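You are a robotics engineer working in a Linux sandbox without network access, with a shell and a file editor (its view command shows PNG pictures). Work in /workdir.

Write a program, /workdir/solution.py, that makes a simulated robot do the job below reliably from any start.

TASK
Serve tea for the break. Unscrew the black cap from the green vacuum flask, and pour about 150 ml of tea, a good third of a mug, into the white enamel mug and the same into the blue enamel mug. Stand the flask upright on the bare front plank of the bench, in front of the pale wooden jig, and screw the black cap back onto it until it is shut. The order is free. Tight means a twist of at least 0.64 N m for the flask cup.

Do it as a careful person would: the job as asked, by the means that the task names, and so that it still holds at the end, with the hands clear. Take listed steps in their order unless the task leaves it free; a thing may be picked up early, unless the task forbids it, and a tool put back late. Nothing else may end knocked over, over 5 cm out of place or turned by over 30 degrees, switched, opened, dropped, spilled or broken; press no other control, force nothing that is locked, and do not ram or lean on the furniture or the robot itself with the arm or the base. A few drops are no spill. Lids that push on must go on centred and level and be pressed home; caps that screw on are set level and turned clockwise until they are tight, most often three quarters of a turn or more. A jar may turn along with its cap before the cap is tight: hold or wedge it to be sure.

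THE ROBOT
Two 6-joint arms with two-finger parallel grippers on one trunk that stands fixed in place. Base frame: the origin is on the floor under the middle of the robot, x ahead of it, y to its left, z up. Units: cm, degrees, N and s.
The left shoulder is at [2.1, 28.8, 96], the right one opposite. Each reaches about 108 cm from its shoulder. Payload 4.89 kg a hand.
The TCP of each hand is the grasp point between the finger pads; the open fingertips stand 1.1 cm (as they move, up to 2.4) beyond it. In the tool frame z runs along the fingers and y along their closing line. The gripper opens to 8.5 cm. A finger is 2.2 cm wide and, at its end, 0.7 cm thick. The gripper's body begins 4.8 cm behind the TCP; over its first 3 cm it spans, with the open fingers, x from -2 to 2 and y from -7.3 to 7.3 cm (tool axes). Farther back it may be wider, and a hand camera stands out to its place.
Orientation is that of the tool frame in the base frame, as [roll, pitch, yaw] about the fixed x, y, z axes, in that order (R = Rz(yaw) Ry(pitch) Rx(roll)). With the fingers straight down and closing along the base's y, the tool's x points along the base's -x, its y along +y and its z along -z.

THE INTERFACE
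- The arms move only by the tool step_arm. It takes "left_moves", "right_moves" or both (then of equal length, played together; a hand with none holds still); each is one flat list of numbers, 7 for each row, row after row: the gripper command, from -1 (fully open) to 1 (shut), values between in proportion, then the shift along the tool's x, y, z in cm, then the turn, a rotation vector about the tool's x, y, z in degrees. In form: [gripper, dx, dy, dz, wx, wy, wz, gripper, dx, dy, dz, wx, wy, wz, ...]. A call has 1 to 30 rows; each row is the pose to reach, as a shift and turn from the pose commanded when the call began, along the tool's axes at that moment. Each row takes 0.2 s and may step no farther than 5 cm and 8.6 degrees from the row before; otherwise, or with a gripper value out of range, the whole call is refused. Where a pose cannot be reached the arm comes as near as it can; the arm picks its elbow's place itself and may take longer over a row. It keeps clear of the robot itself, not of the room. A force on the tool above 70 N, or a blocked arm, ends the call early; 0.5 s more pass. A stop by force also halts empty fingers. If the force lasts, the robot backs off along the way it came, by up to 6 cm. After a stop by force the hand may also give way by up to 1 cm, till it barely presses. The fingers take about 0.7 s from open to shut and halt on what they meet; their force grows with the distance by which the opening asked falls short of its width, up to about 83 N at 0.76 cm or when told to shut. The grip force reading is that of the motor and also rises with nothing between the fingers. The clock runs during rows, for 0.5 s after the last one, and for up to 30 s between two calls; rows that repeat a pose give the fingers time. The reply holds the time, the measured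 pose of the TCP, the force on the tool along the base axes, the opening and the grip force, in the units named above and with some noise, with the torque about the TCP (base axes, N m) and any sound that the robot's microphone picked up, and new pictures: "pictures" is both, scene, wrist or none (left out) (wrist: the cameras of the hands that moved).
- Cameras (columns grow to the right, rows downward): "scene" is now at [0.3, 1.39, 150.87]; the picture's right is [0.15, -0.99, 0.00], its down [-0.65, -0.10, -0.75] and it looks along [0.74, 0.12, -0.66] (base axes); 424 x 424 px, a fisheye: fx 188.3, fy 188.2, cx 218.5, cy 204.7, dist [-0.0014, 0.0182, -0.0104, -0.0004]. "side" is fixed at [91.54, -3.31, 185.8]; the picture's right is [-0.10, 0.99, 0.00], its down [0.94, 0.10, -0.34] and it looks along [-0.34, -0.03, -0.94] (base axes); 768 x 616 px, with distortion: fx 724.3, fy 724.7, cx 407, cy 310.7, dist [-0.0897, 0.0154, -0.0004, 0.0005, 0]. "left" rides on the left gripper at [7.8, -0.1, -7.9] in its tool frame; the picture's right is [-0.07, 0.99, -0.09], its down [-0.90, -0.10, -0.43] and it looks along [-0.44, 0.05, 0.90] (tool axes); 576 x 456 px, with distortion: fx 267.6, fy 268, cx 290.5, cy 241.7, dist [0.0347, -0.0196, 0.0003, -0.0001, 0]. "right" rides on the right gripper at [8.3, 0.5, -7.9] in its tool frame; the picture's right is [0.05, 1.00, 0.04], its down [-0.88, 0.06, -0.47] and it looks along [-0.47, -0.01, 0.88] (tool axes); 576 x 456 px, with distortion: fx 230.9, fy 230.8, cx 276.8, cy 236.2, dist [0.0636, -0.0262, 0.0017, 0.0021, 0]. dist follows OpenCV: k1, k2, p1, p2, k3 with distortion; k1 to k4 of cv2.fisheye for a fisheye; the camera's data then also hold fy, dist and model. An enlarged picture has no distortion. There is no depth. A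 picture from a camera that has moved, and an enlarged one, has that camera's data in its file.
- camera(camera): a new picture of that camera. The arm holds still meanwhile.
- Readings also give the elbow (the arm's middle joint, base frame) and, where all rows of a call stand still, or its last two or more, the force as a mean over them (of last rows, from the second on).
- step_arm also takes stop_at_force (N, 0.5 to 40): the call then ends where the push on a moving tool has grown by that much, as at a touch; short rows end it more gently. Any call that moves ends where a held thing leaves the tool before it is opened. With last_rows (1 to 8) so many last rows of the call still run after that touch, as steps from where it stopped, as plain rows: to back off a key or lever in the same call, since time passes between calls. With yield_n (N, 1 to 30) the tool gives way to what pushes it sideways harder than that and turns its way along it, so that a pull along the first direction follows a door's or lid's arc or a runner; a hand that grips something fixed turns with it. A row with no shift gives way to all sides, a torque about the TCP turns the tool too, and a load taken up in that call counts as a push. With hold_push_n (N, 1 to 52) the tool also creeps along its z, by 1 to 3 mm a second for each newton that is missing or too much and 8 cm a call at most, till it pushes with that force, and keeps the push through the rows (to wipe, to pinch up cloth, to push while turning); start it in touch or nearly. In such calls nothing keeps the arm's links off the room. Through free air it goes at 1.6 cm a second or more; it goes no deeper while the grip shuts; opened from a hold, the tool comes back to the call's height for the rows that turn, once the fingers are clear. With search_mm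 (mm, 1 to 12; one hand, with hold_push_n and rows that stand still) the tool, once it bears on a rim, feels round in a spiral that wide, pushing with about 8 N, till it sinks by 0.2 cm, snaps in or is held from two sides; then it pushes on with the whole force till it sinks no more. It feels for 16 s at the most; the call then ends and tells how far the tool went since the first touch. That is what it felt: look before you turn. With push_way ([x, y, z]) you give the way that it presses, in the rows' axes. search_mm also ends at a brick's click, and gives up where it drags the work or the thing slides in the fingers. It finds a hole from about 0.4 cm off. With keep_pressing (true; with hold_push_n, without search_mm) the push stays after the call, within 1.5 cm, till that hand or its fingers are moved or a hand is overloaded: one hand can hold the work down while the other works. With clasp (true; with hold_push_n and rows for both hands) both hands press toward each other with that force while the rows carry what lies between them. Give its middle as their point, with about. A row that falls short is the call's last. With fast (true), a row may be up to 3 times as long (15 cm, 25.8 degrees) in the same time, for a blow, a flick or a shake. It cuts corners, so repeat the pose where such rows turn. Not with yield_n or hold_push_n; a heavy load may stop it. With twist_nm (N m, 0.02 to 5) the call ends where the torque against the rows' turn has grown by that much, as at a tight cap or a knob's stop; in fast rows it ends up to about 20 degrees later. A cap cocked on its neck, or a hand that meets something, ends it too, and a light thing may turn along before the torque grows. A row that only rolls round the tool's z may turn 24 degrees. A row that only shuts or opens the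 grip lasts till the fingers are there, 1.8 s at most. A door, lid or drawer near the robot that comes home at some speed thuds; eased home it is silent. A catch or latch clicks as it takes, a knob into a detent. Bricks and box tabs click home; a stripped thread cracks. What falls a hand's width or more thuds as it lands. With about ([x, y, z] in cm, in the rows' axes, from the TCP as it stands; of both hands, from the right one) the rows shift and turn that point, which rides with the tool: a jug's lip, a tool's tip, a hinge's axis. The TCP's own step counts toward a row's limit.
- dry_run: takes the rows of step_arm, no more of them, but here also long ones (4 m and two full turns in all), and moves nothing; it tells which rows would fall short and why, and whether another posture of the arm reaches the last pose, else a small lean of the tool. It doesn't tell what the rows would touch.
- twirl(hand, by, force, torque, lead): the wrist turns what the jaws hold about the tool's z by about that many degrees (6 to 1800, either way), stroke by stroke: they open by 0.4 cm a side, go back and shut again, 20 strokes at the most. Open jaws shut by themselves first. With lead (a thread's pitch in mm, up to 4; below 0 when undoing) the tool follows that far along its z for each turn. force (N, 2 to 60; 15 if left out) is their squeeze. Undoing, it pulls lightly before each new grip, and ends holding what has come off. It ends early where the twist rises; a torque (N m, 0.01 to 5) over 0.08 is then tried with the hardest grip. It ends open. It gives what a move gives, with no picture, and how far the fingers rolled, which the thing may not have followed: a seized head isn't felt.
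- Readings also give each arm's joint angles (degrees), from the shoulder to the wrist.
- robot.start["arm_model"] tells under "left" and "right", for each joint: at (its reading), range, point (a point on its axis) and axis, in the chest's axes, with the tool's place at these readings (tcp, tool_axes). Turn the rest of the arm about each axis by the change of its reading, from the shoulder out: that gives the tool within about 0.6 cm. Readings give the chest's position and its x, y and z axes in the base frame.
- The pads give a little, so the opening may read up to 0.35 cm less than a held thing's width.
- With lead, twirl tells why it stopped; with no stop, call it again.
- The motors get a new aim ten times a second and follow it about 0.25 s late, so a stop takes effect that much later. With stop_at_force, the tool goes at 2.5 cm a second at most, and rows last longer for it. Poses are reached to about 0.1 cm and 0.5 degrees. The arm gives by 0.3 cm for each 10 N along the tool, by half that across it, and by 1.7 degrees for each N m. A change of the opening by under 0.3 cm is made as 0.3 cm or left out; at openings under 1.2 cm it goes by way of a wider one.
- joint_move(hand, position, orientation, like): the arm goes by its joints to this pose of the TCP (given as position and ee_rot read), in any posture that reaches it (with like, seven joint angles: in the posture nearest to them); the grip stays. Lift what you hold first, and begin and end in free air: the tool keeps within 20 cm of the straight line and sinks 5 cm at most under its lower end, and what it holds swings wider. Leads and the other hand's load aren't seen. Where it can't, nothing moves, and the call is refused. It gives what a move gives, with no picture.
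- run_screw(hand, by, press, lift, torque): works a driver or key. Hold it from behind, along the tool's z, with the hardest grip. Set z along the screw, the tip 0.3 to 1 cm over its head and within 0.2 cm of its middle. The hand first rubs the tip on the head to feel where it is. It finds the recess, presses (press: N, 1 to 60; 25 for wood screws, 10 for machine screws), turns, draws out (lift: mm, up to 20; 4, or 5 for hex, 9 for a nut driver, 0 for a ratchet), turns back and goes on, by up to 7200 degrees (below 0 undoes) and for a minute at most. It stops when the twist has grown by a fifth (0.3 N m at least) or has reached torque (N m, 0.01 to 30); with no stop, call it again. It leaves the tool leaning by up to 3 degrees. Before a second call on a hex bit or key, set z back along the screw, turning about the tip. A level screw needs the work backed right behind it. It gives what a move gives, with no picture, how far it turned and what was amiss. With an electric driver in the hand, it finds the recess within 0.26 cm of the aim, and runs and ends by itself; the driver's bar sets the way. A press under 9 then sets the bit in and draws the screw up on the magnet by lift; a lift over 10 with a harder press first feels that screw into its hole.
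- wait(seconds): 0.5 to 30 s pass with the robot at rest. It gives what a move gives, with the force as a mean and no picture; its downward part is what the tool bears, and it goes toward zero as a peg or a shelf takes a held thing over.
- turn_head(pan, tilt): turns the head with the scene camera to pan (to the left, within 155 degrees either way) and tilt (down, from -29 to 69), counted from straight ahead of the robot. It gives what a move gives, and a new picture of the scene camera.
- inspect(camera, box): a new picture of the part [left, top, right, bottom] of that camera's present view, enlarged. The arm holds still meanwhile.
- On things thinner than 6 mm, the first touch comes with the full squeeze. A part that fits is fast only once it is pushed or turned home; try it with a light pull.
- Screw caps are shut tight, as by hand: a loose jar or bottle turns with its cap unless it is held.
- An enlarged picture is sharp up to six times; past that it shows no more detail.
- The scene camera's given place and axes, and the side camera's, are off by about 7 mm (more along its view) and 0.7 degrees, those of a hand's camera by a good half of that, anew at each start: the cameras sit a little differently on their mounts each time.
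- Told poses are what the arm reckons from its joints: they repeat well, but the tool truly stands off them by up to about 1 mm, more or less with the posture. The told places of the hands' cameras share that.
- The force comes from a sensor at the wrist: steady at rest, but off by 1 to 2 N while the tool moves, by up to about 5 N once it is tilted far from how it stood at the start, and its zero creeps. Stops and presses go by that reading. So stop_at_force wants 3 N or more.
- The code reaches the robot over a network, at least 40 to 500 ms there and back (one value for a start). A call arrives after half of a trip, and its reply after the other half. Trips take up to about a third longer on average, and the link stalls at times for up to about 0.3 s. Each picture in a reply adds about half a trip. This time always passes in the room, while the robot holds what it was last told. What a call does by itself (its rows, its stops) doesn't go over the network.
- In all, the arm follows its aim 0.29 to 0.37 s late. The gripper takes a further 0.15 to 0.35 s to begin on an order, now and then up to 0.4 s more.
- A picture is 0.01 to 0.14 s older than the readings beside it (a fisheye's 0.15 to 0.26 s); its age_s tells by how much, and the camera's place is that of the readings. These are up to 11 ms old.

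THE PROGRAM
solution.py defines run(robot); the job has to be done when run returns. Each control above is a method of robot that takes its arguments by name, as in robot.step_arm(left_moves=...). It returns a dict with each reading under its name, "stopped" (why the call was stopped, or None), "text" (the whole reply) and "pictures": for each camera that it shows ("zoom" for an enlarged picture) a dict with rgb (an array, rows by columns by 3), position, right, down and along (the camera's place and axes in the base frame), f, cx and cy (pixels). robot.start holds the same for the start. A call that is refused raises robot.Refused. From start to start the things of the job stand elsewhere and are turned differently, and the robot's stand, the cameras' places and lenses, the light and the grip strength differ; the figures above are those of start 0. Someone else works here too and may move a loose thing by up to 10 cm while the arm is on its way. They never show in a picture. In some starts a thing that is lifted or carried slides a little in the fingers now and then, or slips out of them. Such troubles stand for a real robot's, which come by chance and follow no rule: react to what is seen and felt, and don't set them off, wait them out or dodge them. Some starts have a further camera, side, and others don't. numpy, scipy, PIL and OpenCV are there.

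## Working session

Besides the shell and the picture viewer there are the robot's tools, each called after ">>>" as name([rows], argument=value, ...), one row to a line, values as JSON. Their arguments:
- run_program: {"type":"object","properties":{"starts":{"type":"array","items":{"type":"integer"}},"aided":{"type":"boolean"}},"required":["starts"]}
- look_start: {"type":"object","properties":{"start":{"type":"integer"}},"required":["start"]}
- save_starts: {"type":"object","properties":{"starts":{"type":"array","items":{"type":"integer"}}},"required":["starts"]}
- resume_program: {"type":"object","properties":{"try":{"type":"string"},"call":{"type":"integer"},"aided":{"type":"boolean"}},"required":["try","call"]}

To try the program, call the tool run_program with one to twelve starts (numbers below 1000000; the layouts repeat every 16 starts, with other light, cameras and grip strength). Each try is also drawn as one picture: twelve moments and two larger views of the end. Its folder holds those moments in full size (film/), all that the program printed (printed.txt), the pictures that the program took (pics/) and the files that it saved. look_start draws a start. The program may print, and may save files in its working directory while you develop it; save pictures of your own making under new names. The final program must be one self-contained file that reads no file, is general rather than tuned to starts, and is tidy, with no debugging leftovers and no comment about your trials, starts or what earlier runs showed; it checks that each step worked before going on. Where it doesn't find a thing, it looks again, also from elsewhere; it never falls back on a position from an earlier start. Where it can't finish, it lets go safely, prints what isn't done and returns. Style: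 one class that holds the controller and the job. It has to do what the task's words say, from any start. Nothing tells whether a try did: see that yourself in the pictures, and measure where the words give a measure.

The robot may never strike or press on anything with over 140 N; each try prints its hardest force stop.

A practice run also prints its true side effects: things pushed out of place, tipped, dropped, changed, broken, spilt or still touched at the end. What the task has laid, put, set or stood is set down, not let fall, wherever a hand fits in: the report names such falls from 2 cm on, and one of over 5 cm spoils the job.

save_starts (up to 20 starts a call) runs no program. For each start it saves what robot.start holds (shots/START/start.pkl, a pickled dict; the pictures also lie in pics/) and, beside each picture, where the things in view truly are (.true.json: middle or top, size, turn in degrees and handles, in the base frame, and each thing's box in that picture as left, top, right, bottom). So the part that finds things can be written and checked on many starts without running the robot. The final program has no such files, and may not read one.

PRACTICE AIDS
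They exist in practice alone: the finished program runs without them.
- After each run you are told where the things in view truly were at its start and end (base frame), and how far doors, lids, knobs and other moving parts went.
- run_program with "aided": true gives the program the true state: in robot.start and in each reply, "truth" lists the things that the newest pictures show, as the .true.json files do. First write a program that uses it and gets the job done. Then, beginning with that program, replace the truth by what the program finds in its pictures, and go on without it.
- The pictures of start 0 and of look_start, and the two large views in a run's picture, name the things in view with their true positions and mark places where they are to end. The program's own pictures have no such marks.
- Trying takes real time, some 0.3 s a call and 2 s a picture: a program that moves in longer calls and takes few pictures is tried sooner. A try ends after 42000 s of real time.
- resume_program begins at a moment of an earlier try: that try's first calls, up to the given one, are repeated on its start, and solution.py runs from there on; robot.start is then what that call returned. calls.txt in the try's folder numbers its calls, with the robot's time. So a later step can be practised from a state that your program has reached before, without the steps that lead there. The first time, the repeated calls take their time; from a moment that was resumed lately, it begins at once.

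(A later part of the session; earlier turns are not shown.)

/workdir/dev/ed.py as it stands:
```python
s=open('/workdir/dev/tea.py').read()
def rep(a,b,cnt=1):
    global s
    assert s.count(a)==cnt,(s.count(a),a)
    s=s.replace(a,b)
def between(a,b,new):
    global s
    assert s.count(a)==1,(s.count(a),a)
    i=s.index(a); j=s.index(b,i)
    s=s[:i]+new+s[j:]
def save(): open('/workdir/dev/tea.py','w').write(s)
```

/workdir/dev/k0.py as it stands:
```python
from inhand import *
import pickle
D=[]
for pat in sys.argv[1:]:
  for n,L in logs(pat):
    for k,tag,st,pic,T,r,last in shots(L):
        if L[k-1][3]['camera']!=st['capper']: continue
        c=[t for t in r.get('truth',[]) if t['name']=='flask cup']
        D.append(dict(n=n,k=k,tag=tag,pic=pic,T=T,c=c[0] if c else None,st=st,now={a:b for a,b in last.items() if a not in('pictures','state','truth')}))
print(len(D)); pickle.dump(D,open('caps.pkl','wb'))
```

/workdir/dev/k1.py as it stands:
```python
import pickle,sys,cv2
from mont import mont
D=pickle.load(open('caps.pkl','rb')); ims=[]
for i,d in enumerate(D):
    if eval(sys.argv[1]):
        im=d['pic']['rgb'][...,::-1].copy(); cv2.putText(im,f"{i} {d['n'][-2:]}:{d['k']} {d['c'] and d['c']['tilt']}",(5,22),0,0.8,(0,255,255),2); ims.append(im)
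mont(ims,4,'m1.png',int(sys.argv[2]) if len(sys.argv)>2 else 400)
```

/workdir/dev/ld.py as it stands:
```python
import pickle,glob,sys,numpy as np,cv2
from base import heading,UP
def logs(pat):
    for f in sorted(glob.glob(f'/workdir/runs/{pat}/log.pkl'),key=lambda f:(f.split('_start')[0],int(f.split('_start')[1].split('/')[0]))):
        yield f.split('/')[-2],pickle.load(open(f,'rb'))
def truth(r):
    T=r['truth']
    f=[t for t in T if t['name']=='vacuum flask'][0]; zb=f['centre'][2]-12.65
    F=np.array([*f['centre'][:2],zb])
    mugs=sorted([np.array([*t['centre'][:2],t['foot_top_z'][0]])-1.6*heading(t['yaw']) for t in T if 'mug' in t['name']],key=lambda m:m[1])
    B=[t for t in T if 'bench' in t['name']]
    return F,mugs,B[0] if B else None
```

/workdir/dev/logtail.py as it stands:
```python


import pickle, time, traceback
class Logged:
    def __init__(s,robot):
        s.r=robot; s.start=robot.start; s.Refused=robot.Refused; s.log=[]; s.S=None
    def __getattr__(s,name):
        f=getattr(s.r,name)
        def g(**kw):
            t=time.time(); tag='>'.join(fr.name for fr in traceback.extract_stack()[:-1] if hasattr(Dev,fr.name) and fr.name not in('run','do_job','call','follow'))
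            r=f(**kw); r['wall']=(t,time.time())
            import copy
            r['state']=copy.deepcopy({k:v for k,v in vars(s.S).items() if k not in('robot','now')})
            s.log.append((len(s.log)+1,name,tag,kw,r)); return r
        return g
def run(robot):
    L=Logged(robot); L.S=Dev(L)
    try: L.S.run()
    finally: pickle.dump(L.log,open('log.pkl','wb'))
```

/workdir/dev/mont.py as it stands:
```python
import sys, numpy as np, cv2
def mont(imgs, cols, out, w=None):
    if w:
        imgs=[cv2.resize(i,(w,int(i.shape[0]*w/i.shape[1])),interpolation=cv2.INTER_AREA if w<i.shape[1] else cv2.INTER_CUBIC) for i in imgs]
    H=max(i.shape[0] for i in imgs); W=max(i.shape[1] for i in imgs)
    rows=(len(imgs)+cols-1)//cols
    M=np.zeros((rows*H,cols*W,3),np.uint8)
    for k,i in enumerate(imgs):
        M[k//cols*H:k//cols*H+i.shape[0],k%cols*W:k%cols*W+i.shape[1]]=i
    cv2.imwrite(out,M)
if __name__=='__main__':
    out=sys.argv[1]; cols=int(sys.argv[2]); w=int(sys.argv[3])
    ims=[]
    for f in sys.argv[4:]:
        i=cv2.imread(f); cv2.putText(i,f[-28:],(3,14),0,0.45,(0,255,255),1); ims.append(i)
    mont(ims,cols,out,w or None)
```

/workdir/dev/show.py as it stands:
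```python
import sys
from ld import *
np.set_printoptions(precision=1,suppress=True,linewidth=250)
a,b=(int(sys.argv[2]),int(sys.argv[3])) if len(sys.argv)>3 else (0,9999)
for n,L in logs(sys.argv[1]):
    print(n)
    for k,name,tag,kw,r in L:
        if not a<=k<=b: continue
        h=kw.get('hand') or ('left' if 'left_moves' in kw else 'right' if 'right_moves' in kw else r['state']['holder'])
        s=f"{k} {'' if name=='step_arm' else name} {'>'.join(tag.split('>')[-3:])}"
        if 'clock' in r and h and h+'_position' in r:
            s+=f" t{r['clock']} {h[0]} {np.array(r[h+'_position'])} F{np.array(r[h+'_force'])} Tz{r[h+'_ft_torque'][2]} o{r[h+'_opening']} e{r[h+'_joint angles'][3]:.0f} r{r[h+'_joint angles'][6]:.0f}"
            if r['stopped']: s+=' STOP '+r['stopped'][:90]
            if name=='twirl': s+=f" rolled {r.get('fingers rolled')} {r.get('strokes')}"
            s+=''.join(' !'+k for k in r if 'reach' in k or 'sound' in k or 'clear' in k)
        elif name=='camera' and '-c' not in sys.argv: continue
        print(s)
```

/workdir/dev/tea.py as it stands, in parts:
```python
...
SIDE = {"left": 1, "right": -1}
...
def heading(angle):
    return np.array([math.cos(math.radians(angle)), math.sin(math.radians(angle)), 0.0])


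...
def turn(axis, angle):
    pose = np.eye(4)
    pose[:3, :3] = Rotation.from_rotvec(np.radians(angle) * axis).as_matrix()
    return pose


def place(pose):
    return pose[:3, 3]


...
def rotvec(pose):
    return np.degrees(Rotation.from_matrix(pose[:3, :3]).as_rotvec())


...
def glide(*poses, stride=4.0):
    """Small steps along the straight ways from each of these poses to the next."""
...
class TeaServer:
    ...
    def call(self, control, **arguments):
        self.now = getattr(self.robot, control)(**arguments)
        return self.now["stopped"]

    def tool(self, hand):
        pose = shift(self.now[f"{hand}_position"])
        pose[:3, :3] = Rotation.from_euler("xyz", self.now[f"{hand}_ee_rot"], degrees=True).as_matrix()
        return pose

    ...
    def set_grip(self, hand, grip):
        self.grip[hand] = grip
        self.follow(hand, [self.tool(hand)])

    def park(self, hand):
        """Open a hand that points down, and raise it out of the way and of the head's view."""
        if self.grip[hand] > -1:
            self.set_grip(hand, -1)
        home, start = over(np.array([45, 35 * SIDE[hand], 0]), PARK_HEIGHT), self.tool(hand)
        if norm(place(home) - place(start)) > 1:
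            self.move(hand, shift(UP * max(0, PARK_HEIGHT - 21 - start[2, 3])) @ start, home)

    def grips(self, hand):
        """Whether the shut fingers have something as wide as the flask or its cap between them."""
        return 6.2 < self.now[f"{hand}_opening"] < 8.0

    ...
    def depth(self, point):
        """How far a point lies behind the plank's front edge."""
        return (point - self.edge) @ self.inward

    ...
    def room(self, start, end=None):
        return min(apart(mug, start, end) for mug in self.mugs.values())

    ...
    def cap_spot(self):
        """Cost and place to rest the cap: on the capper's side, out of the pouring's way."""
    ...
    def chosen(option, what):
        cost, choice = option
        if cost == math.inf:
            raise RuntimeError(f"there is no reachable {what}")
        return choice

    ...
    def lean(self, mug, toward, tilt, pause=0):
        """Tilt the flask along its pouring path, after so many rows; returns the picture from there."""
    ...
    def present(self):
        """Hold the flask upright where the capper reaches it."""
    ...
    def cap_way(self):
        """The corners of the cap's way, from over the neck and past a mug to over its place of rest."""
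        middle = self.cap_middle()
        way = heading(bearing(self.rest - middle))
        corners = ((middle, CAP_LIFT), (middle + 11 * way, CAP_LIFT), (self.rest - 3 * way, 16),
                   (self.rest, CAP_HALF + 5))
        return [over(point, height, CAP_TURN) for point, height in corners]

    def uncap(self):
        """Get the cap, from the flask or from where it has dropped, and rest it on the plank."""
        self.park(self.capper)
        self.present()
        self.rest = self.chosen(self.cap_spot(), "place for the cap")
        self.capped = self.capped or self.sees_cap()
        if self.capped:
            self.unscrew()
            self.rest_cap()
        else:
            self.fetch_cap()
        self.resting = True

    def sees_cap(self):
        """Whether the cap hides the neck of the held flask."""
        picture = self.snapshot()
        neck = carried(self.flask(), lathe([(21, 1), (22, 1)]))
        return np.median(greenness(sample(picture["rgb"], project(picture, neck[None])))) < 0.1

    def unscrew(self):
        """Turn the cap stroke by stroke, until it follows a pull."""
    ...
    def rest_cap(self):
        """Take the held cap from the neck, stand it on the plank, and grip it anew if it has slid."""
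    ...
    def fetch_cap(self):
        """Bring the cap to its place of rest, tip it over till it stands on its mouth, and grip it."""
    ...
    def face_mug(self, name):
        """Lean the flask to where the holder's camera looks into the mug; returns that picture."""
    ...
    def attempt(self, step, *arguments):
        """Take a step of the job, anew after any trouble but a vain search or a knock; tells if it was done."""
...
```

```bash
cd /workdir/dev; python3 - <<'E'
from ed import *
between('''    def uncap(self''','''    def sees_cap''','''    def uncap(self):
        """Get the cap, from the flask or from where it has dropped, and rest it on the plank."""
        self.resting = False
        if self.capped or not self.grips(self.capper):
            self.park(self.capper)
            self.present()
            self.rest = self.chosen(self.cap_spot(), "place for the cap")
            self.capped = self.capped or self.sees_cap()
        if self.capped:
            self.unscrew()
        if self.grips(self.capper):
            self.rest_cap()
        else:
            self.fetch_cap()
        self.resting = True

''')
rep('''            self.rest_cap()
            raise RuntimeError("the cap does not go over the neck")''','''            self.rest_cap()
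            self.set_grip(self.capper, -1)
            raise RuntimeError("the cap does not go over the neck")''')
save()
E
cat > d1.py <<'E'


class Dry(TeaServer):
    def serve(self,name,reserve):
        self.face_mug(name); self.lean(self.mugs[name],self.leaning[1],66); self.face_mug(name)
Dev=Dry
E
cat > d4.py <<'E'
class Dev(Dry):
    drops=3
    def serve(s,name,reserve):
        rng=np.random.default_rng(int(s.robot.start['left_position'][0]*100)); C=s.capper
        while s.drops and s.resting:
            s.drops-=1
            way=glide(s.tool(C),*s.cap_way()[::-1]); n=int(len(way)*rng.uniform(0.25,0.8)); ax=heading(rng.uniform(0,360)); a=rng.uniform(0,30)
            start=s.tool(C); s.resting=False
            way=[p@turn(ax,min(a,1.0+3*i)) for i,p in enumerate(way[:n+3])]
            s.call('step_arm',**{C+'_moves':np.ravel([[1 if i<n else -1,*place(p),*rotvec(p)] for i,p in enumerate(inv(start)@way)]).tolist()})
            s.grip[C]=-1; s.call('wait',seconds=2); t=s.now['clock']
            c=[x for x in s.robot.camera(camera=C)['truth']+s.robot.camera(camera='scene')['truth'] if x['name']=='flask cup']
            ok=s.attempt(s.uncap)
            print('drop',c and (c[0]['tilt'],'d%.0f'%s.depth(np.array(c[0]['centre'])),'r%.0f'%s.room(np.array(c[0]['centre']))),ok,round(s.now['clock']-t),end='; ')
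        if s.resting and name==s.capper: Dry.serve(s,name,reserve)
E
cat tea.py d1.py d4.py logtail.py > ../solution.py; python3 -c "
import runpy; runpy.run_path('../solution.py')"
```

```text
(no output)
```

>>> run_program(starts=[65,66,68,69,70,71,72,74,75,76,79,80], aided=true)

```text
start 65: the program ran to its end; ended at 611 s after 259 calls; force stops 0; side effects: flask/cap was dropped, not set down; picture: runs/022_start65/film.png
truly, at the start (base frame, cm): vacuum flask middle [75.4, 17.3, 88.7], turned 18.0 degrees; enamel mug middle [79.8, 37.3, 80.0], turned -176.0 degrees; enamel mug middle [76.1, -3.7, 80.0], turned -84.0 degrees; bare bench front top [80.9, 5.6, 76.0], turned -89.0 degrees; flask cup middle [75.4, 17.3, 99.2], turned 18.0 degrees
truly, at the end (base frame, cm): vacuum flask middle [78.5, 16.0, 88.7], turned 8.0 degrees; enamel mug middle [79.8, 37.3, 80.0], turned -176.0 degrees; enamel mug middle [75.9, -3.1, 80.0], turned -89.0 degrees; bare bench front top [80.9, 5.6, 76.0], turned -89.0 degrees; flask cup middle [78.5, 16.0, 99.2], turned 47.0 degrees; raffia tie middle [95.9, 2.0, 76.2]; raffia tie middle [92.5, -3.0, 76.2]; raffia tie middle [98.9, 4.8, 76.2]; raffia tie middle [97.2, -0.7, 76.5]; raffia tie middle [98.1, 0.9, 76.2]; raffia tie middle [97.2, -1.5, 76.2]; raffia tie middle [99.8, 2.8, 76.2]; raffia tie middle [98.0, -1.2, 76.6]; raffia tie middle [99.5, -0.6, 76.5]; raffia tie middle [100.8, -0.9, 76.2]
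drop (180, 'd7', 'r24') True 151; drop (0, 'd9', 'r18') True 46; Trouble: the cap has slipped out of the fingers.
drop (27, 'd10', 'r15') True 167; Tea is served.

start 66: the program ran to its end; ended at 203 s after 102 calls; force stops 0; side effects: flask/cap on the floor; picture: runs/022_start66/film.png
truly, at the start (base frame, cm): vacuum flask middle [83.3, 12.0, 89.5], turned 142.0 degrees; enamel mug middle [93.8, 23.6, 80.9], turned 160.0 degrees; enamel mug middle [90.7, -18.6, 80.9], turned -21.0 degrees; bare bench front top [87.1, -2.6, 76.9], turned -94.0 degrees; flask cup middle [83.3, 12.0, 100.2], turned -139.0 degrees
truly, at the end (base frame, cm): vacuum flask middle [86.1, 9.8, 89.6], turned 138.0 degrees; enamel mug middle [93.8, 23.6, 80.9], turned 160.0 degrees; enamel mug middle [90.7, -18.6, 80.9], turned -21.0 degrees; bare bench front top [87.1, -2.6, 76.9], turned -94.0 degrees; raffia tie middle [96.7, -7.9, 77.1]; raffia tie middle [100.8, -6.8, 77.1]; raffia tie middle [104.8, -4.9, 77.1]; raffia tie middle [103.7, -8.7, 77.1]; raffia tie middle [102.7, -10.5, 77.4]; raffia tie middle [102.5, -10.8, 77.1]; raffia tie middle [105.6, -7.1, 77.1]; raffia tie middle [104.5, -9.2, 77.5]; raffia tie middle [101.5, -13.9, 77.4]; raffia tie middle [106.2, -10.8, 77.1]
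Trouble: the cap is nowhere on the bench.
drop [] False 67; Not done: capping.

start 68: the program ran to its end; ended at 381 s after 194 calls; force stops 0; side effects: flask/cap on the floor; flask/cap was dropped, not set down; picture: runs/022_start68/film.png
truly, at the start (base frame, cm): vacuum flask middle [79.0, -15.3, 90.4], turned -125.0 degrees; enamel mug middle [80.9, 23.7, 81.8], turned -169.0 degrees; enamel mug middle [84.5, -45.4, 81.8], turned 114.0 degrees; bare bench front top [86.3, -9.8, 77.8], turned -96.0 degrees; flask cup middle [79.0, -15.3, 101.0], turned -125.0 degrees
truly, at the end (base frame, cm): vacuum flask middle [82.6, -14.1, 90.4], turned -125.0 degrees; enamel mug middle [80.2, 22.7, 81.8], turned -163.0 degrees; enamel mug middle [84.5, -45.4, 81.8], turned 114.0 degrees; bare bench front top [86.3, -9.8, 77.8], turned -96.0 degrees; raffia tie middle [101.1, -19.9, 78.2]; raffia tie middle [101.1, -15.4, 78.0]; raffia tie middle [101.5, -18.9, 78.0]; raffia tie middle [102.1, -18.4, 78.4]; raffia tie middle [102.7, -16.6, 78.0]; raffia tie middle [103.1, -17.7, 78.4]; raffia tie middle [103.9, -12.8, 78.0]; raffia tie middle [104.5, -18.4, 78.3]; raffia tie middle [104.6, -15.0, 78.0]; raffia tie middle [105.1, -18.8, 78.0]; red-marked batten middle [112.6, -17.6, 84.9], turned -96.0 degrees
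Trouble: the left hand cannot reach its aim.
Trouble: the left hand cannot reach its aim.
drop (180, 'd16', 'r19') True 176; Trouble: the cap has slipped out of the fingers.
Trouble: the cap is nowhere on the bench.
drop (19, 'd10', 'r11') False 67; Not done: capping.

start 69: the program ran to its end; ended at 195 s after 98 calls; force stops 0; side effects: none; picture: runs/022_start69/film.png
truly, at the start (base frame, cm): vacuum flask middle [83.5, -16.1, 88.9], turned -143.0 degrees; enamel mug middle [76.0, 18.2, 80.2], turned 32.0 degrees; enamel mug middle [75.0, -28.7, 80.2], turned -150.0 degrees; bare bench front top [81.1, 6.1, 76.3], turned -84.0 degrees; flask cup middle [83.5, -16.1, 99.4], turned -143.0 degrees
truly, at the end (base frame, cm): vacuum flask middle [78.2, 0.0, 88.9], turned -138.0 degrees; enamel mug middle [76.0, 18.2, 80.2], turned 32.0 degrees; enamel mug middle [74.7, -28.8, 80.2], turned -151.0 degrees; bare bench front top [81.1, 6.1, 76.3], turned -84.0 degrees; raffia tie middle [95.3, 0.0, 76.6]; raffia tie middle [95.1, -3.1, 76.7]; raffia tie middle [96.6, 3.6, 76.5]; raffia tie middle [97.8, 0.3, 76.5]; raffia tie middle [98.5, 2.7, 76.5]; raffia tie middle [99.0, 6.7, 76.5]; raffia tie middle [99.0, 0.4, 76.9]; raffia tie middle [100.1, 4.7, 76.5]; raffia tie middle [100.2, 1.2, 76.8]; raffia tie middle [101.3, 1.1, 76.5]; red-marked batten middle [108.5, 3.8, 83.3], turned -84.0 degrees
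Trouble: the cap is nowhere on the bench.
drop [] False 50; Not done: capping.

start 70: the program ran to its end; ended at 176 s after 97 calls; force stops 0; side effects: flask/cap on the floor; picture: runs/022_start70/film.png
truly, at the start (base frame, cm): vacuum flask middle [88.2, -8.9, 89.4], turned -74.0 degrees; enamel mug middle [87.9, 21.4, 80.8], turned 49.0 degrees; enamel mug middle [90.2, -30.3, 80.8], turned 82.0 degrees; bare bench front top [88.7, -2.9, 76.8], turned -91.0 degrees; flask cup middle [88.2, -8.9, 100.1], turned 44.0 degrees
truly, at the end (base frame, cm): vacuum flask middle [82.5, -46.0, 89.4], turned -97.0 degrees; enamel mug middle [88.1, 21.2, 80.8], turned 41.0 degrees; enamel mug middle [90.2, -30.3, 80.8], turned 82.0 degrees; bare bench front top [88.7, -2.9, 76.8], turned -91.0 degrees
Trouble: the cap is nowhere on the bench.
drop [] False 66; Not done: capping.

start 71: the program ran to its end; ended at 679 s after 293 calls; force stops 0; side effects: none; picture: runs/022_start71/film.png
truly, at the start (base frame, cm): vacuum flask middle [91.5, 12.8, 90.1], turned -71.0 degrees; enamel mug middle [81.6, 44.6, 81.4], turned -73.0 degrees; enamel mug middle [93.1, -19.2, 81.4], turned 56.0 degrees; bare bench front top [85.0, 5.5, 77.4], turned -85.0 degrees
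truly, at the end (base frame, cm): vacuum flask middle [82.0, -6.0, 90.1], turned -82.0 degrees; enamel mug middle [81.6, 44.6, 81.4], turned -73.0 degrees; enamel mug middle [93.2, -18.7, 81.4], turned 56.0 degrees; bare bench front top [85.0, 5.5, 77.4], turned -85.0 degrees; flask cup middle [82.0, -6.0, 100.6], turned -147.0 degrees; raffia tie middle [100.4, 3.2, 77.6]; raffia tie middle [101.0, 1.0, 78.1]; raffia tie middle [101.2, -0.8, 78.0]; raffia tie middle [101.3, 1.1, 78.0]; raffia tie middle [101.8, -0.3, 77.6]; raffia tie middle [102.4, 2.1, 77.6]; raffia tie middle [102.9, 6.1, 77.6]; raffia tie middle [104.0, 0.7, 78.0]; raffia tie middle [104.0, 4.1, 77.6]; raffia tie middle [105.3, 0.5, 77.6]; red-marked batten middle [112.4, 3.1, 84.5], turned -84.0 degrees
drop (180, 'd21', 'r20') True 149; Trouble: the cap has slipped out of the fingers.
drop (18, 'd12', 'r22') True 173; drop (90, 'd19', 'r10') True 112; Tea is served.

start 72: the program ran to its end; ended at 392 s after 201 calls; force stops 0; side effects: flask/cap on the floor; picture: runs/022_start72/film.png
truly, at the start (base frame, cm): vacuum flask middle [91.7, -16.3, 89.0], turned -91.0 degrees; enamel mug middle [92.4, 16.2, 80.4], turned 156.0 degrees; enamel mug middle [79.7, -48.2, 80.4], turned 171.0 degrees; bare bench front top [90.1, -8.5, 76.4], turned -93.0 degrees
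truly, at the end (base frame, cm): vacuum flask middle [85.9, -8.0, 89.0], turned -85.0 degrees; enamel mug middle [92.4, 16.2, 80.4], turned 156.0 degrees; enamel mug middle [79.7, -48.2, 80.4], turned 171.0 degrees; bare bench front top [90.1, -8.5, 76.4], turned -93.0 degrees; raffia tie middle [104.3, -16.6, 76.8]; raffia tie middle [104.7, -13.4, 76.6]; raffia tie middle [105.9, -16.7, 76.6]; raffia tie middle [106.4, -16.0, 76.9]; raffia tie middle [106.9, -14.4, 76.6]; raffia tie middle [107.3, -16.9, 77.0]; raffia tie middle [107.9, -10.5, 76.6]; raffia tie middle [108.7, -12.7, 76.6]; raffia tie middle [109.3, -15.0, 77.0]; raffia tie middle [109.4, -16.4, 76.6]; red-marked batten middle [116.9, -14.8, 83.5], turned -93.0 degrees
drop (90, 'd5', 'r11') True 125; Trouble: the cap is nowhere on the bench.
drop [] False 70; Not done: capping.

start 74: the program ran to its end; ended at 672 s after 308 calls; force stops 0; side effects: flask/cap was dropped, not set down; picture: runs/022_start74/film.png
truly, at the start (base frame, cm): vacuum flask middle [81.4, 6.9, 88.9], turned 174.0 degrees; enamel mug middle [78.9, 24.5, 80.3], turned 70.0 degrees; enamel mug middle [79.0, -6.9, 80.3], turned -76.0 degrees
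truly, at the end (base frame, cm): vacuum flask middle [82.1, 10.1, 88.9], turned 156.0 degrees; enamel mug middle [78.7, 24.4, 80.3], turned 71.0 degrees; enamel mug middle [79.0, -6.9, 80.3], turned -76.0 degrees; bare bench front top [87.0, 8.4, 76.3], turned -87.0 degrees; flask cup middle [82.1, 10.1, 99.5], turned 109.0 degrees; raffia tie middle [98.8, 2.9, 76.6]; raffia tie middle [101.2, 5.0, 76.5]; raffia tie middle [103.6, 1.9, 76.5]; raffia tie middle [103.7, 2.0, 76.9]; raffia tie middle [104.3, 4.3, 76.5]; raffia tie middle [104.7, 3.1, 76.9]; raffia tie middle [104.8, 2.0, 76.8]; raffia tie middle [104.9, 8.2, 76.5]; raffia tie middle [105.9, 6.2, 76.5]; raffia tie middle [107.0, 2.6, 76.5]
drop (90, 'd6', 'r33') True 108; drop (180, 'd19', 'r30') True 142; drop (180, 'd19', 'r15') True 165; Trouble: there is no reachable way to pour into the left mug.
Trouble: there is no reachable way to pour into the left mug.
Trouble: there is no reachable way to pour into the left mug.
Trouble: there is no reachable way to pour into the left mug.
Not done: left mug.

start 75: the program ran to its end; ended at 176 s after 93 calls; force stops 0; side effects: flask/cap on the floor; picture: runs/022_start75/film.png
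truly, at the start (base frame, cm): vacuum flask middle [89.2, -18.4, 89.4], turned -162.0 degrees; enamel mug middle [87.6, 8.9, 80.8], turned 73.0 degrees; enamel mug middle [78.1, -41.8, 80.8], turned 131.0 degrees; bare bench front top [87.7, -4.5, 76.8], turned -96.0 degrees
truly, at the end (base frame, cm): vacuum flask middle [82.9, -22.1, 89.4], turned -167.0 degrees; enamel mug middle [87.6, 8.9, 80.8], turned 73.0 degrees; enamel mug middle [78.1, -41.8, 80.8], turned 131.0 degrees; bare bench front top [87.7, -4.5, 76.8], turned -96.0 degrees; raffia tie middle [99.5, -14.6, 77.3]; raffia tie middle [101.7, -10.2, 77.0]; raffia tie middle [103.0, -13.5, 77.0]; raffia tie middle [104.1, -11.2, 77.0]; raffia tie middle [105.1, -13.2, 77.5]; raffia tie middle [105.8, -15.2, 77.2]; raffia tie middle [105.3, -12.7, 77.5]; raffia tie middle [106.6, -13.3, 77.0]; raffia tie middle [106.1, -9.6, 77.0]; raffia tie middle [105.4, -7.4, 77.0]
Trouble: the cap is nowhere on the bench.
drop [] False 47; Not done: capping.

start 76: the program ran to its end; ended at 808 s after 306 calls; force stops 0; side effects: none; picture: runs/022_start76/film.png
truly, at the start (base frame, cm): vacuum flask middle [73.6, 17.5, 89.2], turned 170.0 degrees; enamel mug middle [81.3, 39.4, 80.5], turned 111.0 degrees; enamel mug middle [78.2, -16.0, 80.5], turned 11.0 degrees; bare bench front top [83.4, 1.6, 76.6], turned -91.0 degrees; flask cup middle [73.6, 17.5, 99.7], turned 170.0 degrees
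truly, at the end (base frame, cm): vacuum flask middle [75.5, -0.2, 89.2], turned 154.0 degrees; enamel mug middle [81.3, 39.4, 80.5], turned 111.0 degrees; enamel mug middle [78.3, -16.7, 80.5], turned 14.0 degrees; bare bench front top [83.4, 1.6, 76.6], turned -91.0 degrees; flask cup middle [75.5, -0.2, 99.7], turned -131.0 degrees; raffia tie middle [97.7, -2.7, 76.8]; raffia tie middle [98.5, -5.7, 77.0]; raffia tie middle [99.4, -6.1, 76.8]; raffia tie middle [100.3, -3.7, 76.8]; raffia tie middle [101.2, 0.2, 76.8]; raffia tie middle [100.5, -5.8, 77.2]; raffia tie middle [102.1, -1.9, 76.8]; raffia tie middle [101.8, -5.3, 77.0]; raffia tie middle [102.0, -5.2, 77.2]; raffia tie middle [102.9, -5.6, 76.8]
drop (180, 'd9', 'r33') True 256; drop (90, 'd10', 'r8') True 168; drop (90, 'd14', 'r25') True 128; Tea is served.

start 79: the program ran to its end; ended at 488 s after 227 calls; force stops 1, the hardest at 70 N; side effects: none; picture: runs/022_start79/film.png
truly, at the start (base frame, cm): vacuum flask middle [87.1, -4.3, 89.0], turned 134.0 degrees; enamel mug middle [87.6, 19.4, 80.4], turned -16.0 degrees; enamel mug middle [86.5, -23.3, 80.4], turned 81.0 degrees; bare bench front top [84.1, -0.9, 76.4], turned -92.0 degrees
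truly, at the end (base frame, cm): vacuum flask middle [80.5, 4.2, 89.0], turned -103.0 degrees; enamel mug middle [87.6, 19.4, 80.4], turned -16.0 degrees; enamel mug middle [86.6, -23.3, 80.4], turned 79.0 degrees; bare bench front top [84.1, -0.9, 76.4], turned -92.0 degrees; raffia tie middle [98.0, -5.0, 76.6]; raffia tie middle [99.7, -7.3, 77.0]; raffia tie middle [101.9, -2.6, 76.6]; raffia tie middle [100.9, -6.5, 76.6]; raffia tie middle [100.0, -8.8, 76.6]; raffia tie middle [102.8, -4.7, 76.6]; raffia tie middle [101.9, -8.3, 76.9]; raffia tie middle [102.3, -8.0, 76.9]; raffia tie middle [103.1, -7.1, 77.0]; raffia tie middle [103.5, -8.4, 76.6]
Trouble: the right hand was stopped: stopped in row 6 (right hand): the held thing left the tool; the commanded pose is now the measured one.
Trouble: no grip on the cap holds.
drop (90, 'd7', 'r10') False 272; Not done: capping.

start 80: the program ran to its end; ended at 199 s after 93 calls; force stops 0; side effects: flask/cap on the floor; flask/cap was dropped, not set down; picture: runs/022_start80/film.png
truly, at the start (base frame, cm): vacuum flask middle [83.7, -4.8, 89.3], turned 156.0 degrees; enamel mug middle [75.6, 9.1, 80.6], turned -100.0 degrees; enamel mug middle [73.0, -34.7, 80.6], turned -171.0 degrees; bare bench front top [81.2, -0.8, 76.6], turned -89.0 degrees; flask cup middle [83.7, -4.8, 99.8], turned 156.0 degrees
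truly, at the end (base frame, cm): vacuum flask middle [78.0, 28.0, 89.3], turned 171.0 degrees; enamel mug middle [75.6, 9.1, 80.6], turned -100.0 degrees; enamel mug middle [73.0, -34.7, 80.6], turned -171.0 degrees; bare bench front top [81.2, -0.8, 76.6], turned -89.0 degrees
Trouble: the cap is nowhere on the bench.
drop [] False 58; Not done: capping.
```

```bash
cd /workdir/dev; cat > k4.py <<'E'
from inhand import *
np.set_printoptions(precision=1,suppress=True,linewidth=250)
for n,L in logs(sys.argv[1]):
    out=[]
    for k,name,tag,kw,r in L:
        st=r['state']; C=st['capper']; c=[t for t in r.get('truth',[]) if t['name']=='flask cup']
        cs=f"({(c[0]['centre']-st['edge'])@st['inward']:.0f},{SIDE[C]*(c[0]['centre']-st['rest'])[1]:.0f},{c[0]['tilt']})" if c and st.get('rest') is not None else '-'
        if name=='camera' and 'peer_at' in tag:
            if not out or out[-1].lstrip('.')!=cs: out.append(cs)
            else: out[-1]='.'+out[-1]
        elif tag.endswith('pick_cap>probe'):
            T=tool(r,C); out.append(f"{k}:p{math.degrees(math.asin(min(1,-T[2,2]))):.0f}"+(f"B{T[2,3]-st['rest'][2]:.1f}" if r['stopped'] else ''))
        elif tag.endswith('pick_cap>set_grip'): out.append(f"o{r[C+'_opening']:.1f}")
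        elif tag.endswith('serve') and name=='wait': out.append('\n   DROP')
        elif name=='wait': out.append(f'TROUBLE{k}')
        elif tag.endswith('make_way>set_down>check_hold>snapshot'): out.append('way')
    print(n,' '.join(out))
E
python3 k4.py '022_*'
```

```text
022_start65 
   DROP .(7,0,180) 76:p90 o7.6 .(14,-0,176) 88:p32 o7.4 .(15,2,94) 102:p32 o7.5 .(15,1,4) 115:p90B6.9 117:p90 o7.4 
   DROP .(9,-6,0) 142:p90 o7.3 
   DROP TROUBLE158 .(16,-11,90) 174:p90 o7.4 .(13,0,90) 189:p32 o7.4 .(15,2,0) 202:p90 o7.3 .(13,-0,0) 214:p90 o7.2
022_start66 
   DROP ...- way - way - TROUBLE91
022_start68 
   DROP .(16,-8,180) 75:p90 o7.3 .(13,0,180) 88:p32 o7.2 TROUBLE97 .(15,2,90) 115:p32 o7.2 TROUBLE124 .(15,2,0) 141:p90B6.7 143:p89 o7.3 
   DROP TROUBLE159 ...- way - TROUBLE188
022_start69 
   DROP ...- way - TROUBLE87
022_start70 
   DROP ..- way .- way .- TROUBLE91
022_start71 
   DROP .(21,-4,180) 74:p90 o7.4 .(13,0,180) 87:p32 o7.4 .(14,1,90) 101:p32 o7.4 .(13,0,0) 114:p90B6.8 116:p90 o7.4 
   DROP TROUBLE132 (5,-18,180) way (5,-18,180) 155:p90 o7.5 (13,-0,180) - 168:p32 o7.2 .(14,1,90) 182:p32 o7.4 .(14,2,0) 195:p90 o7.2 
   DROP .(19,-14,90) 221:p90 o7.2 .(12,-1,90) 233:p32 o7.4 .(14,1,0) 246:p90 o7.4
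022_start72 
   DROP .(5,-22,90) way (5,-22,90) 116:p90 o7.3 .(13,-0,90) 129:p32 o7.3 .(13,-0,0) 142:p90 o7.3 
   DROP ..- way .- way - TROUBLE190
022_start74 
   DROP .(6,10,90) 90:p90 o7.3 .(13,-0,90) 102:p32 o7.4 .(15,1,0) 115:p90 o7.3 
   DROP .(19,4,180) 141:p90 o7.5 .(13,-0,180) 154:p32 o7.2 .(13,1,90) 168:p32 o7.4 .(14,1,0) 181:p90 o7.2 
   DROP .(19,-25,180) way (19,-25,180) 216:p90 o7.6 .(13,0,180) 229:p32 o7.3 .(14,1,90) 243:p32 o7.4 .(13,0,0) 256:p90 o7.4 TROUBLE264 TROUBLE265 TROUBLE266 TROUBLE267
022_start75 
   DROP ...- way - TROUBLE87
022_start76 
   DROP .(9,9,180) 75:p90 o7.4 .(13,-0,180) 88:p32 o7.4 .(15,2,90) 102:p32 o8.2 .(15,2,90) 113:p32 o8.4 .(16,2,90) 123:p90 o7.4 .(12,-0,90) 135:p32 o7.4 .(13,1,0) 148:p90 o7.2 
   DROP ...(7,-30,90) way .(7,-30,90) 189:p90 o7.2 .(13,-0,90) 202:p32 o7.4 .(15,2,0) 215:p90 o7.3 
   DROP .(14,2,90) 241:p90 o7.2 .(13,0,90) 253:p32 o7.5 .(14,1,0) 266:p90 o7.4
022_start79 TROUBLE85 
   DROP .(7,-29,90) way (7,-29,90) 131:p90 o6.6 .(13,1,90) 143:p90 o6.8 .(13,-0,90) 156:p90 o7.4 .(13,0,90) 167:p90 o6.8 .(13,-0,90) 179:p90 o7.4 .(13,0,90) 191:p90 o6.8 .(12,-1,90) 203:p90 o7.4 .(13,0,90) 214:p90 o6.8 TROUBLE220
022_start80 
   DROP ...- way - TROUBLE87
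```

```bash
cd /workdir/dev; python3 show.py 022_start79 30 104 | cut -c1-175; python3 ev.py 022_start79 900; python3 k0.py '022_*'; python3 k1.py "d['n'].endswith('69') or d['n'].endswith('79') and d['k'] in range(135,165)"
```

```text
022_start79
30  set_down>lower>probe t37.3 l [87.  -4.4 91.3] F[-2.4  2.6  1.7] Tz-0.21 o7.2 e64 r-0 STOP stopped in row 3 (left hand): the force on the tool changed by as much as was ask
32  set_down>lower>probe t39.0 l [87.  -4.4 91.3] F[-1.4  2.8  1.8] Tz-0.28 o7.2 e64 r-0 STOP stopped in row 4 (left hand): the force on the tool changed by as much as was ask
34  stand_flask>release_flask>set_grip t40.6 l [87.  -4.4 91.3] F[-1.8  3.   1.7] Tz-0.24 o8.52 e64 r-0
35  stand_flask>release_flask>move t43.5 l [74.3  1.2 92.4] F[-1.6  3.2  1.9] Tz-0.26 o8.52 e94 r-0
36  secure_flask>take_flask>move t44.7 l [70.5  2.9 92.5] F[-1.   2.3  1.9] Tz-0.2 o8.52 e102 r-0
38  secure_flask>take_flask>move t46.7 l [80.2 -1.4 90.8] F[-2.7  3.3  1.2] Tz-0.23 o8.52 e82 r-0
40  secure_flask>take_flask>move t49.4 l [87.  -4.5 89.5] F[-2.5  3.   1.2] Tz-0.19 o8.52 e64 r-0
42  secure_flask>take_flask>set_grip t51.8 l [87.  -4.4 89.5] F[-0.1  2.8  1.8] Tz-0.3 o7.25 e64 r-0
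43  bring>carry>guide t53.8 l [87.1 -4.5 91.3] F[-1.6  2.   3.5] Tz-0.22 o7.2 e64 r-0
45  set_down>lower>probe t55.3 l [87.1 -4.5 91.3] F[-1.1  2.6  0.2] Tz-0.2 o7.2 e64 r-0 STOP stopped in row 3 (left hand): the force on the tool changed by as much as was aske
47  set_down>lower>probe t56.8 l [87.1 -4.5 91.3] F[-1.8  2.7 -1.7] Tz-0.23 o7.2 e64 r-0 STOP stopped in row 3 (left hand): the force on the tool changed by as much as was ask
49  stand_flask>release_flask>set_grip t58.4 l [87.1 -4.5 91.3] F[-1.9  2.6  1.4] Tz-0.19 o8.52 e64 r-0
50  stand_flask>release_flask>move t61.4 l [74.3  1.2 92.5] F[-1.5  3.2  1.5] Tz-0.3 o8.52 e95 r-0
51  secure_flask>take_flask>move t62.5 l [70.6  2.9 92.5] F[-1.4  3.1  1.4] Tz-0.28 o8.52 e102 r-0
53  secure_flask>take_flask>move t64.5 l [80.2 -1.5 90.7] F[-1.1  3.   1.8] Tz-0.26 o8.52 e82 r-0
55  secure_flask>take_flask>move t67.2 l [86.8 -4.3 89.5] F[-1.6  3.5  1.7] Tz-0.29 o8.52 e65 r-1
57  secure_flask>take_flask>set_grip t69.4 l [86.8 -4.4 89.5] F[-2.3  3.8  1.8] Tz-0.28 o7.2 e64 r-1
58  bring>carry>guide t71.4 l [86.9 -4.4 91.1] F[-1.2  2.9 -5.6] Tz-0.26 o7.2 e64 r-1
60  bring>carry>guide t73.4 l [79.5 -7.9 91.2] F[-1.9  3.2 -5.8] Tz-0.21 o7.2 e75 r-0
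62  set_down>lower>probe t75.0 l [79.5 -7.9 90. ] F[-2.2  3.3 -5.2] Tz-0.21 o7.2 e75 r-0
63  set_down>lower>probe t77.0 l [79.5 -8.  89.5] F[-1.8  3.4 -1.8] Tz-0.28 o7.2 e75 r-0 STOP stopped in row 7 (left hand): the force on the tool changed by as much as was ask
65  uncap>unscrew>move t82.2 r [ 79.6  -7.9 105.5] F[-0.6 -0.6  0.5] Tz0.02 o8.52 e37 r43
66  uncap>unscrew>probe t85.4 r [79.6 -8.  99.5] F[-0.8 -0.6  0.4] Tz0.02 o8.52 e46 r43
67  uncap>unscrew>set_grip t87.5 r [79.6 -7.9 99.6] F[0.5 1.9 2.6] Tz0.01 o7.32 e46 r43
68  attempt>uncap>unscrew t94.1 r [79.5 -8.  99.8] F[1.8 4.8 2. ] Tz-0.04 o7.32 e45 r-94
69  uncap>unscrew>probe t96.2 r [ 79.5  -8.1 100.1] F[-0.5  2.7 -1.7] Tz-0.02 o7.32 e45 r-94 STOP stopped in row 7 (right hand): the force on the tool changed by as much as wa
70  uncap>unscrew>set_grip t97.5 r [ 79.5  -8.1 100.2] F[-0.1  0.  -0.5] Tz0.01 o8.52 e45 r-95
71  uncap>unscrew>move t104.3 r [79.5 -8.2 99.9] F[-0.2  0.   0.4] Tz0.0 o8.52 e46 r60
72  uncap>unscrew>move t105.8 r [79.5 -8.2 99.9] F[0.4 0.4 0.2] Tz0.01 o8.52 e46 r65
73  uncap>unscrew>set_grip t108.0 r [ 79.5  -8.1 100. ] F[2.6 2.  1.1] Tz0.03 o7.28 e46 r65
74  attempt>uncap>unscrew t114.7 r [ 79.4  -8.2 100.1] F[1.5 4.3 2.6] Tz-0.04 o7.25 e47 r-89
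75  attempt>uncap>unscrew t116.3 r [ 79.4  -8.2 100.1] F[1.3 4.  2.2] Tz-0.03 o7.25 e46 r-94
76  uncap>unscrew>probe t118.6 r [ 79.4  -8.2 100.7] F[ 2.8  0.5 -0.5] Tz0.0 o7.25 e46 r-94 STOP stopped in row 8 (right hand): the force on the tool changed by as much as was
77  uncap>unscrew>set_grip t119.9 r [ 79.4  -8.3 100.7] F[0.  0.1 0.2] Tz0.01 o8.52 e45 r-94
78  uncap>unscrew>move t126.7 r [ 79.4  -8.3 100.6] F[-0.4 -0.2  0.2] Tz0.01 o8.52 e45 r60
79  uncap>unscrew>move t128.2 r [ 79.4  -8.3 100.5] F[-0.1 -0.2 -0.1] Tz0.01 o8.52 e45 r65
80  uncap>unscrew>set_grip t130.2 r [ 79.4  -8.2 100.6] F[0.2 0.3 1. ] Tz0.05 o7.32 e45 r65
81  attempt>uncap>unscrew t136.9 r [ 79.4  -8.4 100.7] F[2.3 2.2 3.2] Tz-0.01 o7.28 e46 r-90
82  attempt>uncap>unscrew t138.5 r [ 79.4  -8.4 100.7] F[2.5 2.5 3.3] Tz-0.01 o7.28 e46 r-95
83  uncap>unscrew>probe t142.2 r [ 79.4  -8.4 103.5] F[ 0.2  0.6 -1.1] Tz-0.01 o7.28 e42 r-95
84  uncap>rest_cap>move t144.5 r [ 79.5  -9.9 109.8] F[ 0.  -0.2 -0.3] Tz0.01 o0.0 e30 r-96 STOP stopped in row 6 (right hand): the held thing left the tool; the commanded pos
85 wait attempt t145.6 l [79.4 -8.2 90.4] F[-1.7  2.8 -5.4] Tz-0.19 o7.2 e75 r-1
86  uncap>park>set_grip t147.6 r [ 79.4  -9.9 109.8] F[0.1 0.  0.1] Tz0.01 o8.47 e30 r-96
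87  uncap>park>move t153.1 r [ 45. -35. 130.] F[0.6 0.2 0. ] Tz0.0 o8.47 e76 r-10
88  bring>carry>guide t154.7 l [79.5 -8.3 91.2] F[-2.2  3.2 -5.9] Tz-0.19 o7.2 e75 r-1
90  bring>carry>guide t155.8 l [79.3 -7.9 91.1] F[-1.7  2.6 -5.2] Tz-0.16 o7.2 e75 r-0
92  set_down>lower>probe t157.5 l [79.4 -8.  90. ] F[-1.7  3.5 -5.4] Tz-0.26 o7.2 e75 r-0
93  set_down>lower>probe t159.4 l [79.4 -8.  89.5] F[-1.7  2.6 -1.3] Tz-0.26 o7.2 e75 r-0 STOP stopped in row 7 (left hand): the force on the tool changed by as much as was as
96  uncap>unscrew>move t164.9 r [ 79.5  -8.  105.5] F[0.  0.1 0.4] Tz0.02 o8.47 e37 r42
97  uncap>unscrew>probe t168.0 r [79.5 -8.  99.5] F[0.1 0.3 0.1] Tz0.01 o8.47 e46 r42
98  uncap>unscrew>set_grip t170.2 r [79.5 -8.  99.7] F[0.5 1.5 2.8] Tz0.02 o7.44 e46 r43
99  attempt>uncap>unscrew t179.5 r [79.3 -7.8 99.9] F[-2.3  5.6  4.1] Tz-0.81 o7.2 e46 r-94
100  uncap>unscrew>probe t183.3 r [ 79.3  -7.9 102.5] F[-0.9  4.2 -1.1] Tz0.0 o7.2 e42 r-95
101  uncap>rest_cap>move t188.6 r [ 83.  -48.2  85.1] F[ 0.1  0.6 -0.3] Tz0.01 o7.2 e69 r-124
102  rest_cap>lower>probe t191.4 r [ 83.  -48.2  80.4] F[ 0.  -0.2 -0.6] Tz0.02 o7.2 e71 r-125
103  rest_cap>lower>probe t193.5 r [ 83.  -48.2  79.8] F[-0.4 -0.2  0.9] Tz0.02 o7.2 e71 r-125 STOP stopped in row 7 (right hand): the force on the tool changed by as much as 
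104  attempt>serve t198.1 r [ 79.7 -10.4 109.3] F[0.7 1.  0. ] Tz0.03 o8.52 e65 r-99
022_start79 left t488 w777 e30 STOP 84 rest_cap>move  the held thing left the tool; the commanded ; capslide 87 park>move [-33.1  27.2  20.2] 1; capslide 88 carry>guide [ 0.   0.  -0.9] 1; capslide 90 carry>guide [0.  0.4 0. ] 0; capslide 92 lower>probe [-0.  -0.   1.1] 0; capslide 93 lower>probe [-0.  -0.   0.5] 0; slide 99 uncap>unscrew [-0.4  0.  -0.3]; capslide 101 rest_cap>move [ 34.7 -27.1 -30. ] 2; capslide 104 attempt>serve [15.3 11.4 22.4] 112; capslide 105 attempt>serve [-0.2  2.8 -0.2] 90; capslide 108 park>move [-47.9   1.8  27.7] 90; capslide 117 peer_at>move [ 48.9   9.8 -20.6] 90; capslide 119 peer_at>move [ -6.1 -20.3   1. ] 90; capslide 128 peer_at>move [-9.8 -4.8  1.6] 90; capslide 130 pick_cap>move [ -1.   -0.7 -19.5] 90; capslide 131 pick_cap>probe [  0.   0. -10.] 90; capslide 134 put_cap>move [0.1 0.1 0.4] 92; capslide 137 fetch_cap>move [-0.1  0.2 10.1] 90; capslide 138 peer_at>move [ 5.3 -2.1 1Traceback (most recent call last):
  File "/workdir/dev/k0.py", line 6, in <module>
    for k,tag,st,pic,T,r,last in shots(L):
                                 ~~~~~^^^
  File "/workdir/dev/inhand.py", line 12, in shots
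    st=r['state']; H=kw['camera']; pic=dict(r['pictures'][H]); T=tool(last,H)
                                                                 ~~~~^^^^^^^^
  File "/workdir/dev/inhand.py", line 6, in tool
    p=shift(r[h+'_position']); p[:3,:3]=Rotation.from_euler('xyz',r[h+'_ee_rot'],degrees=True).as_matrix(); return p
            ~^^^^^^^^^^^^^^^
KeyError: 'scene_position'
```

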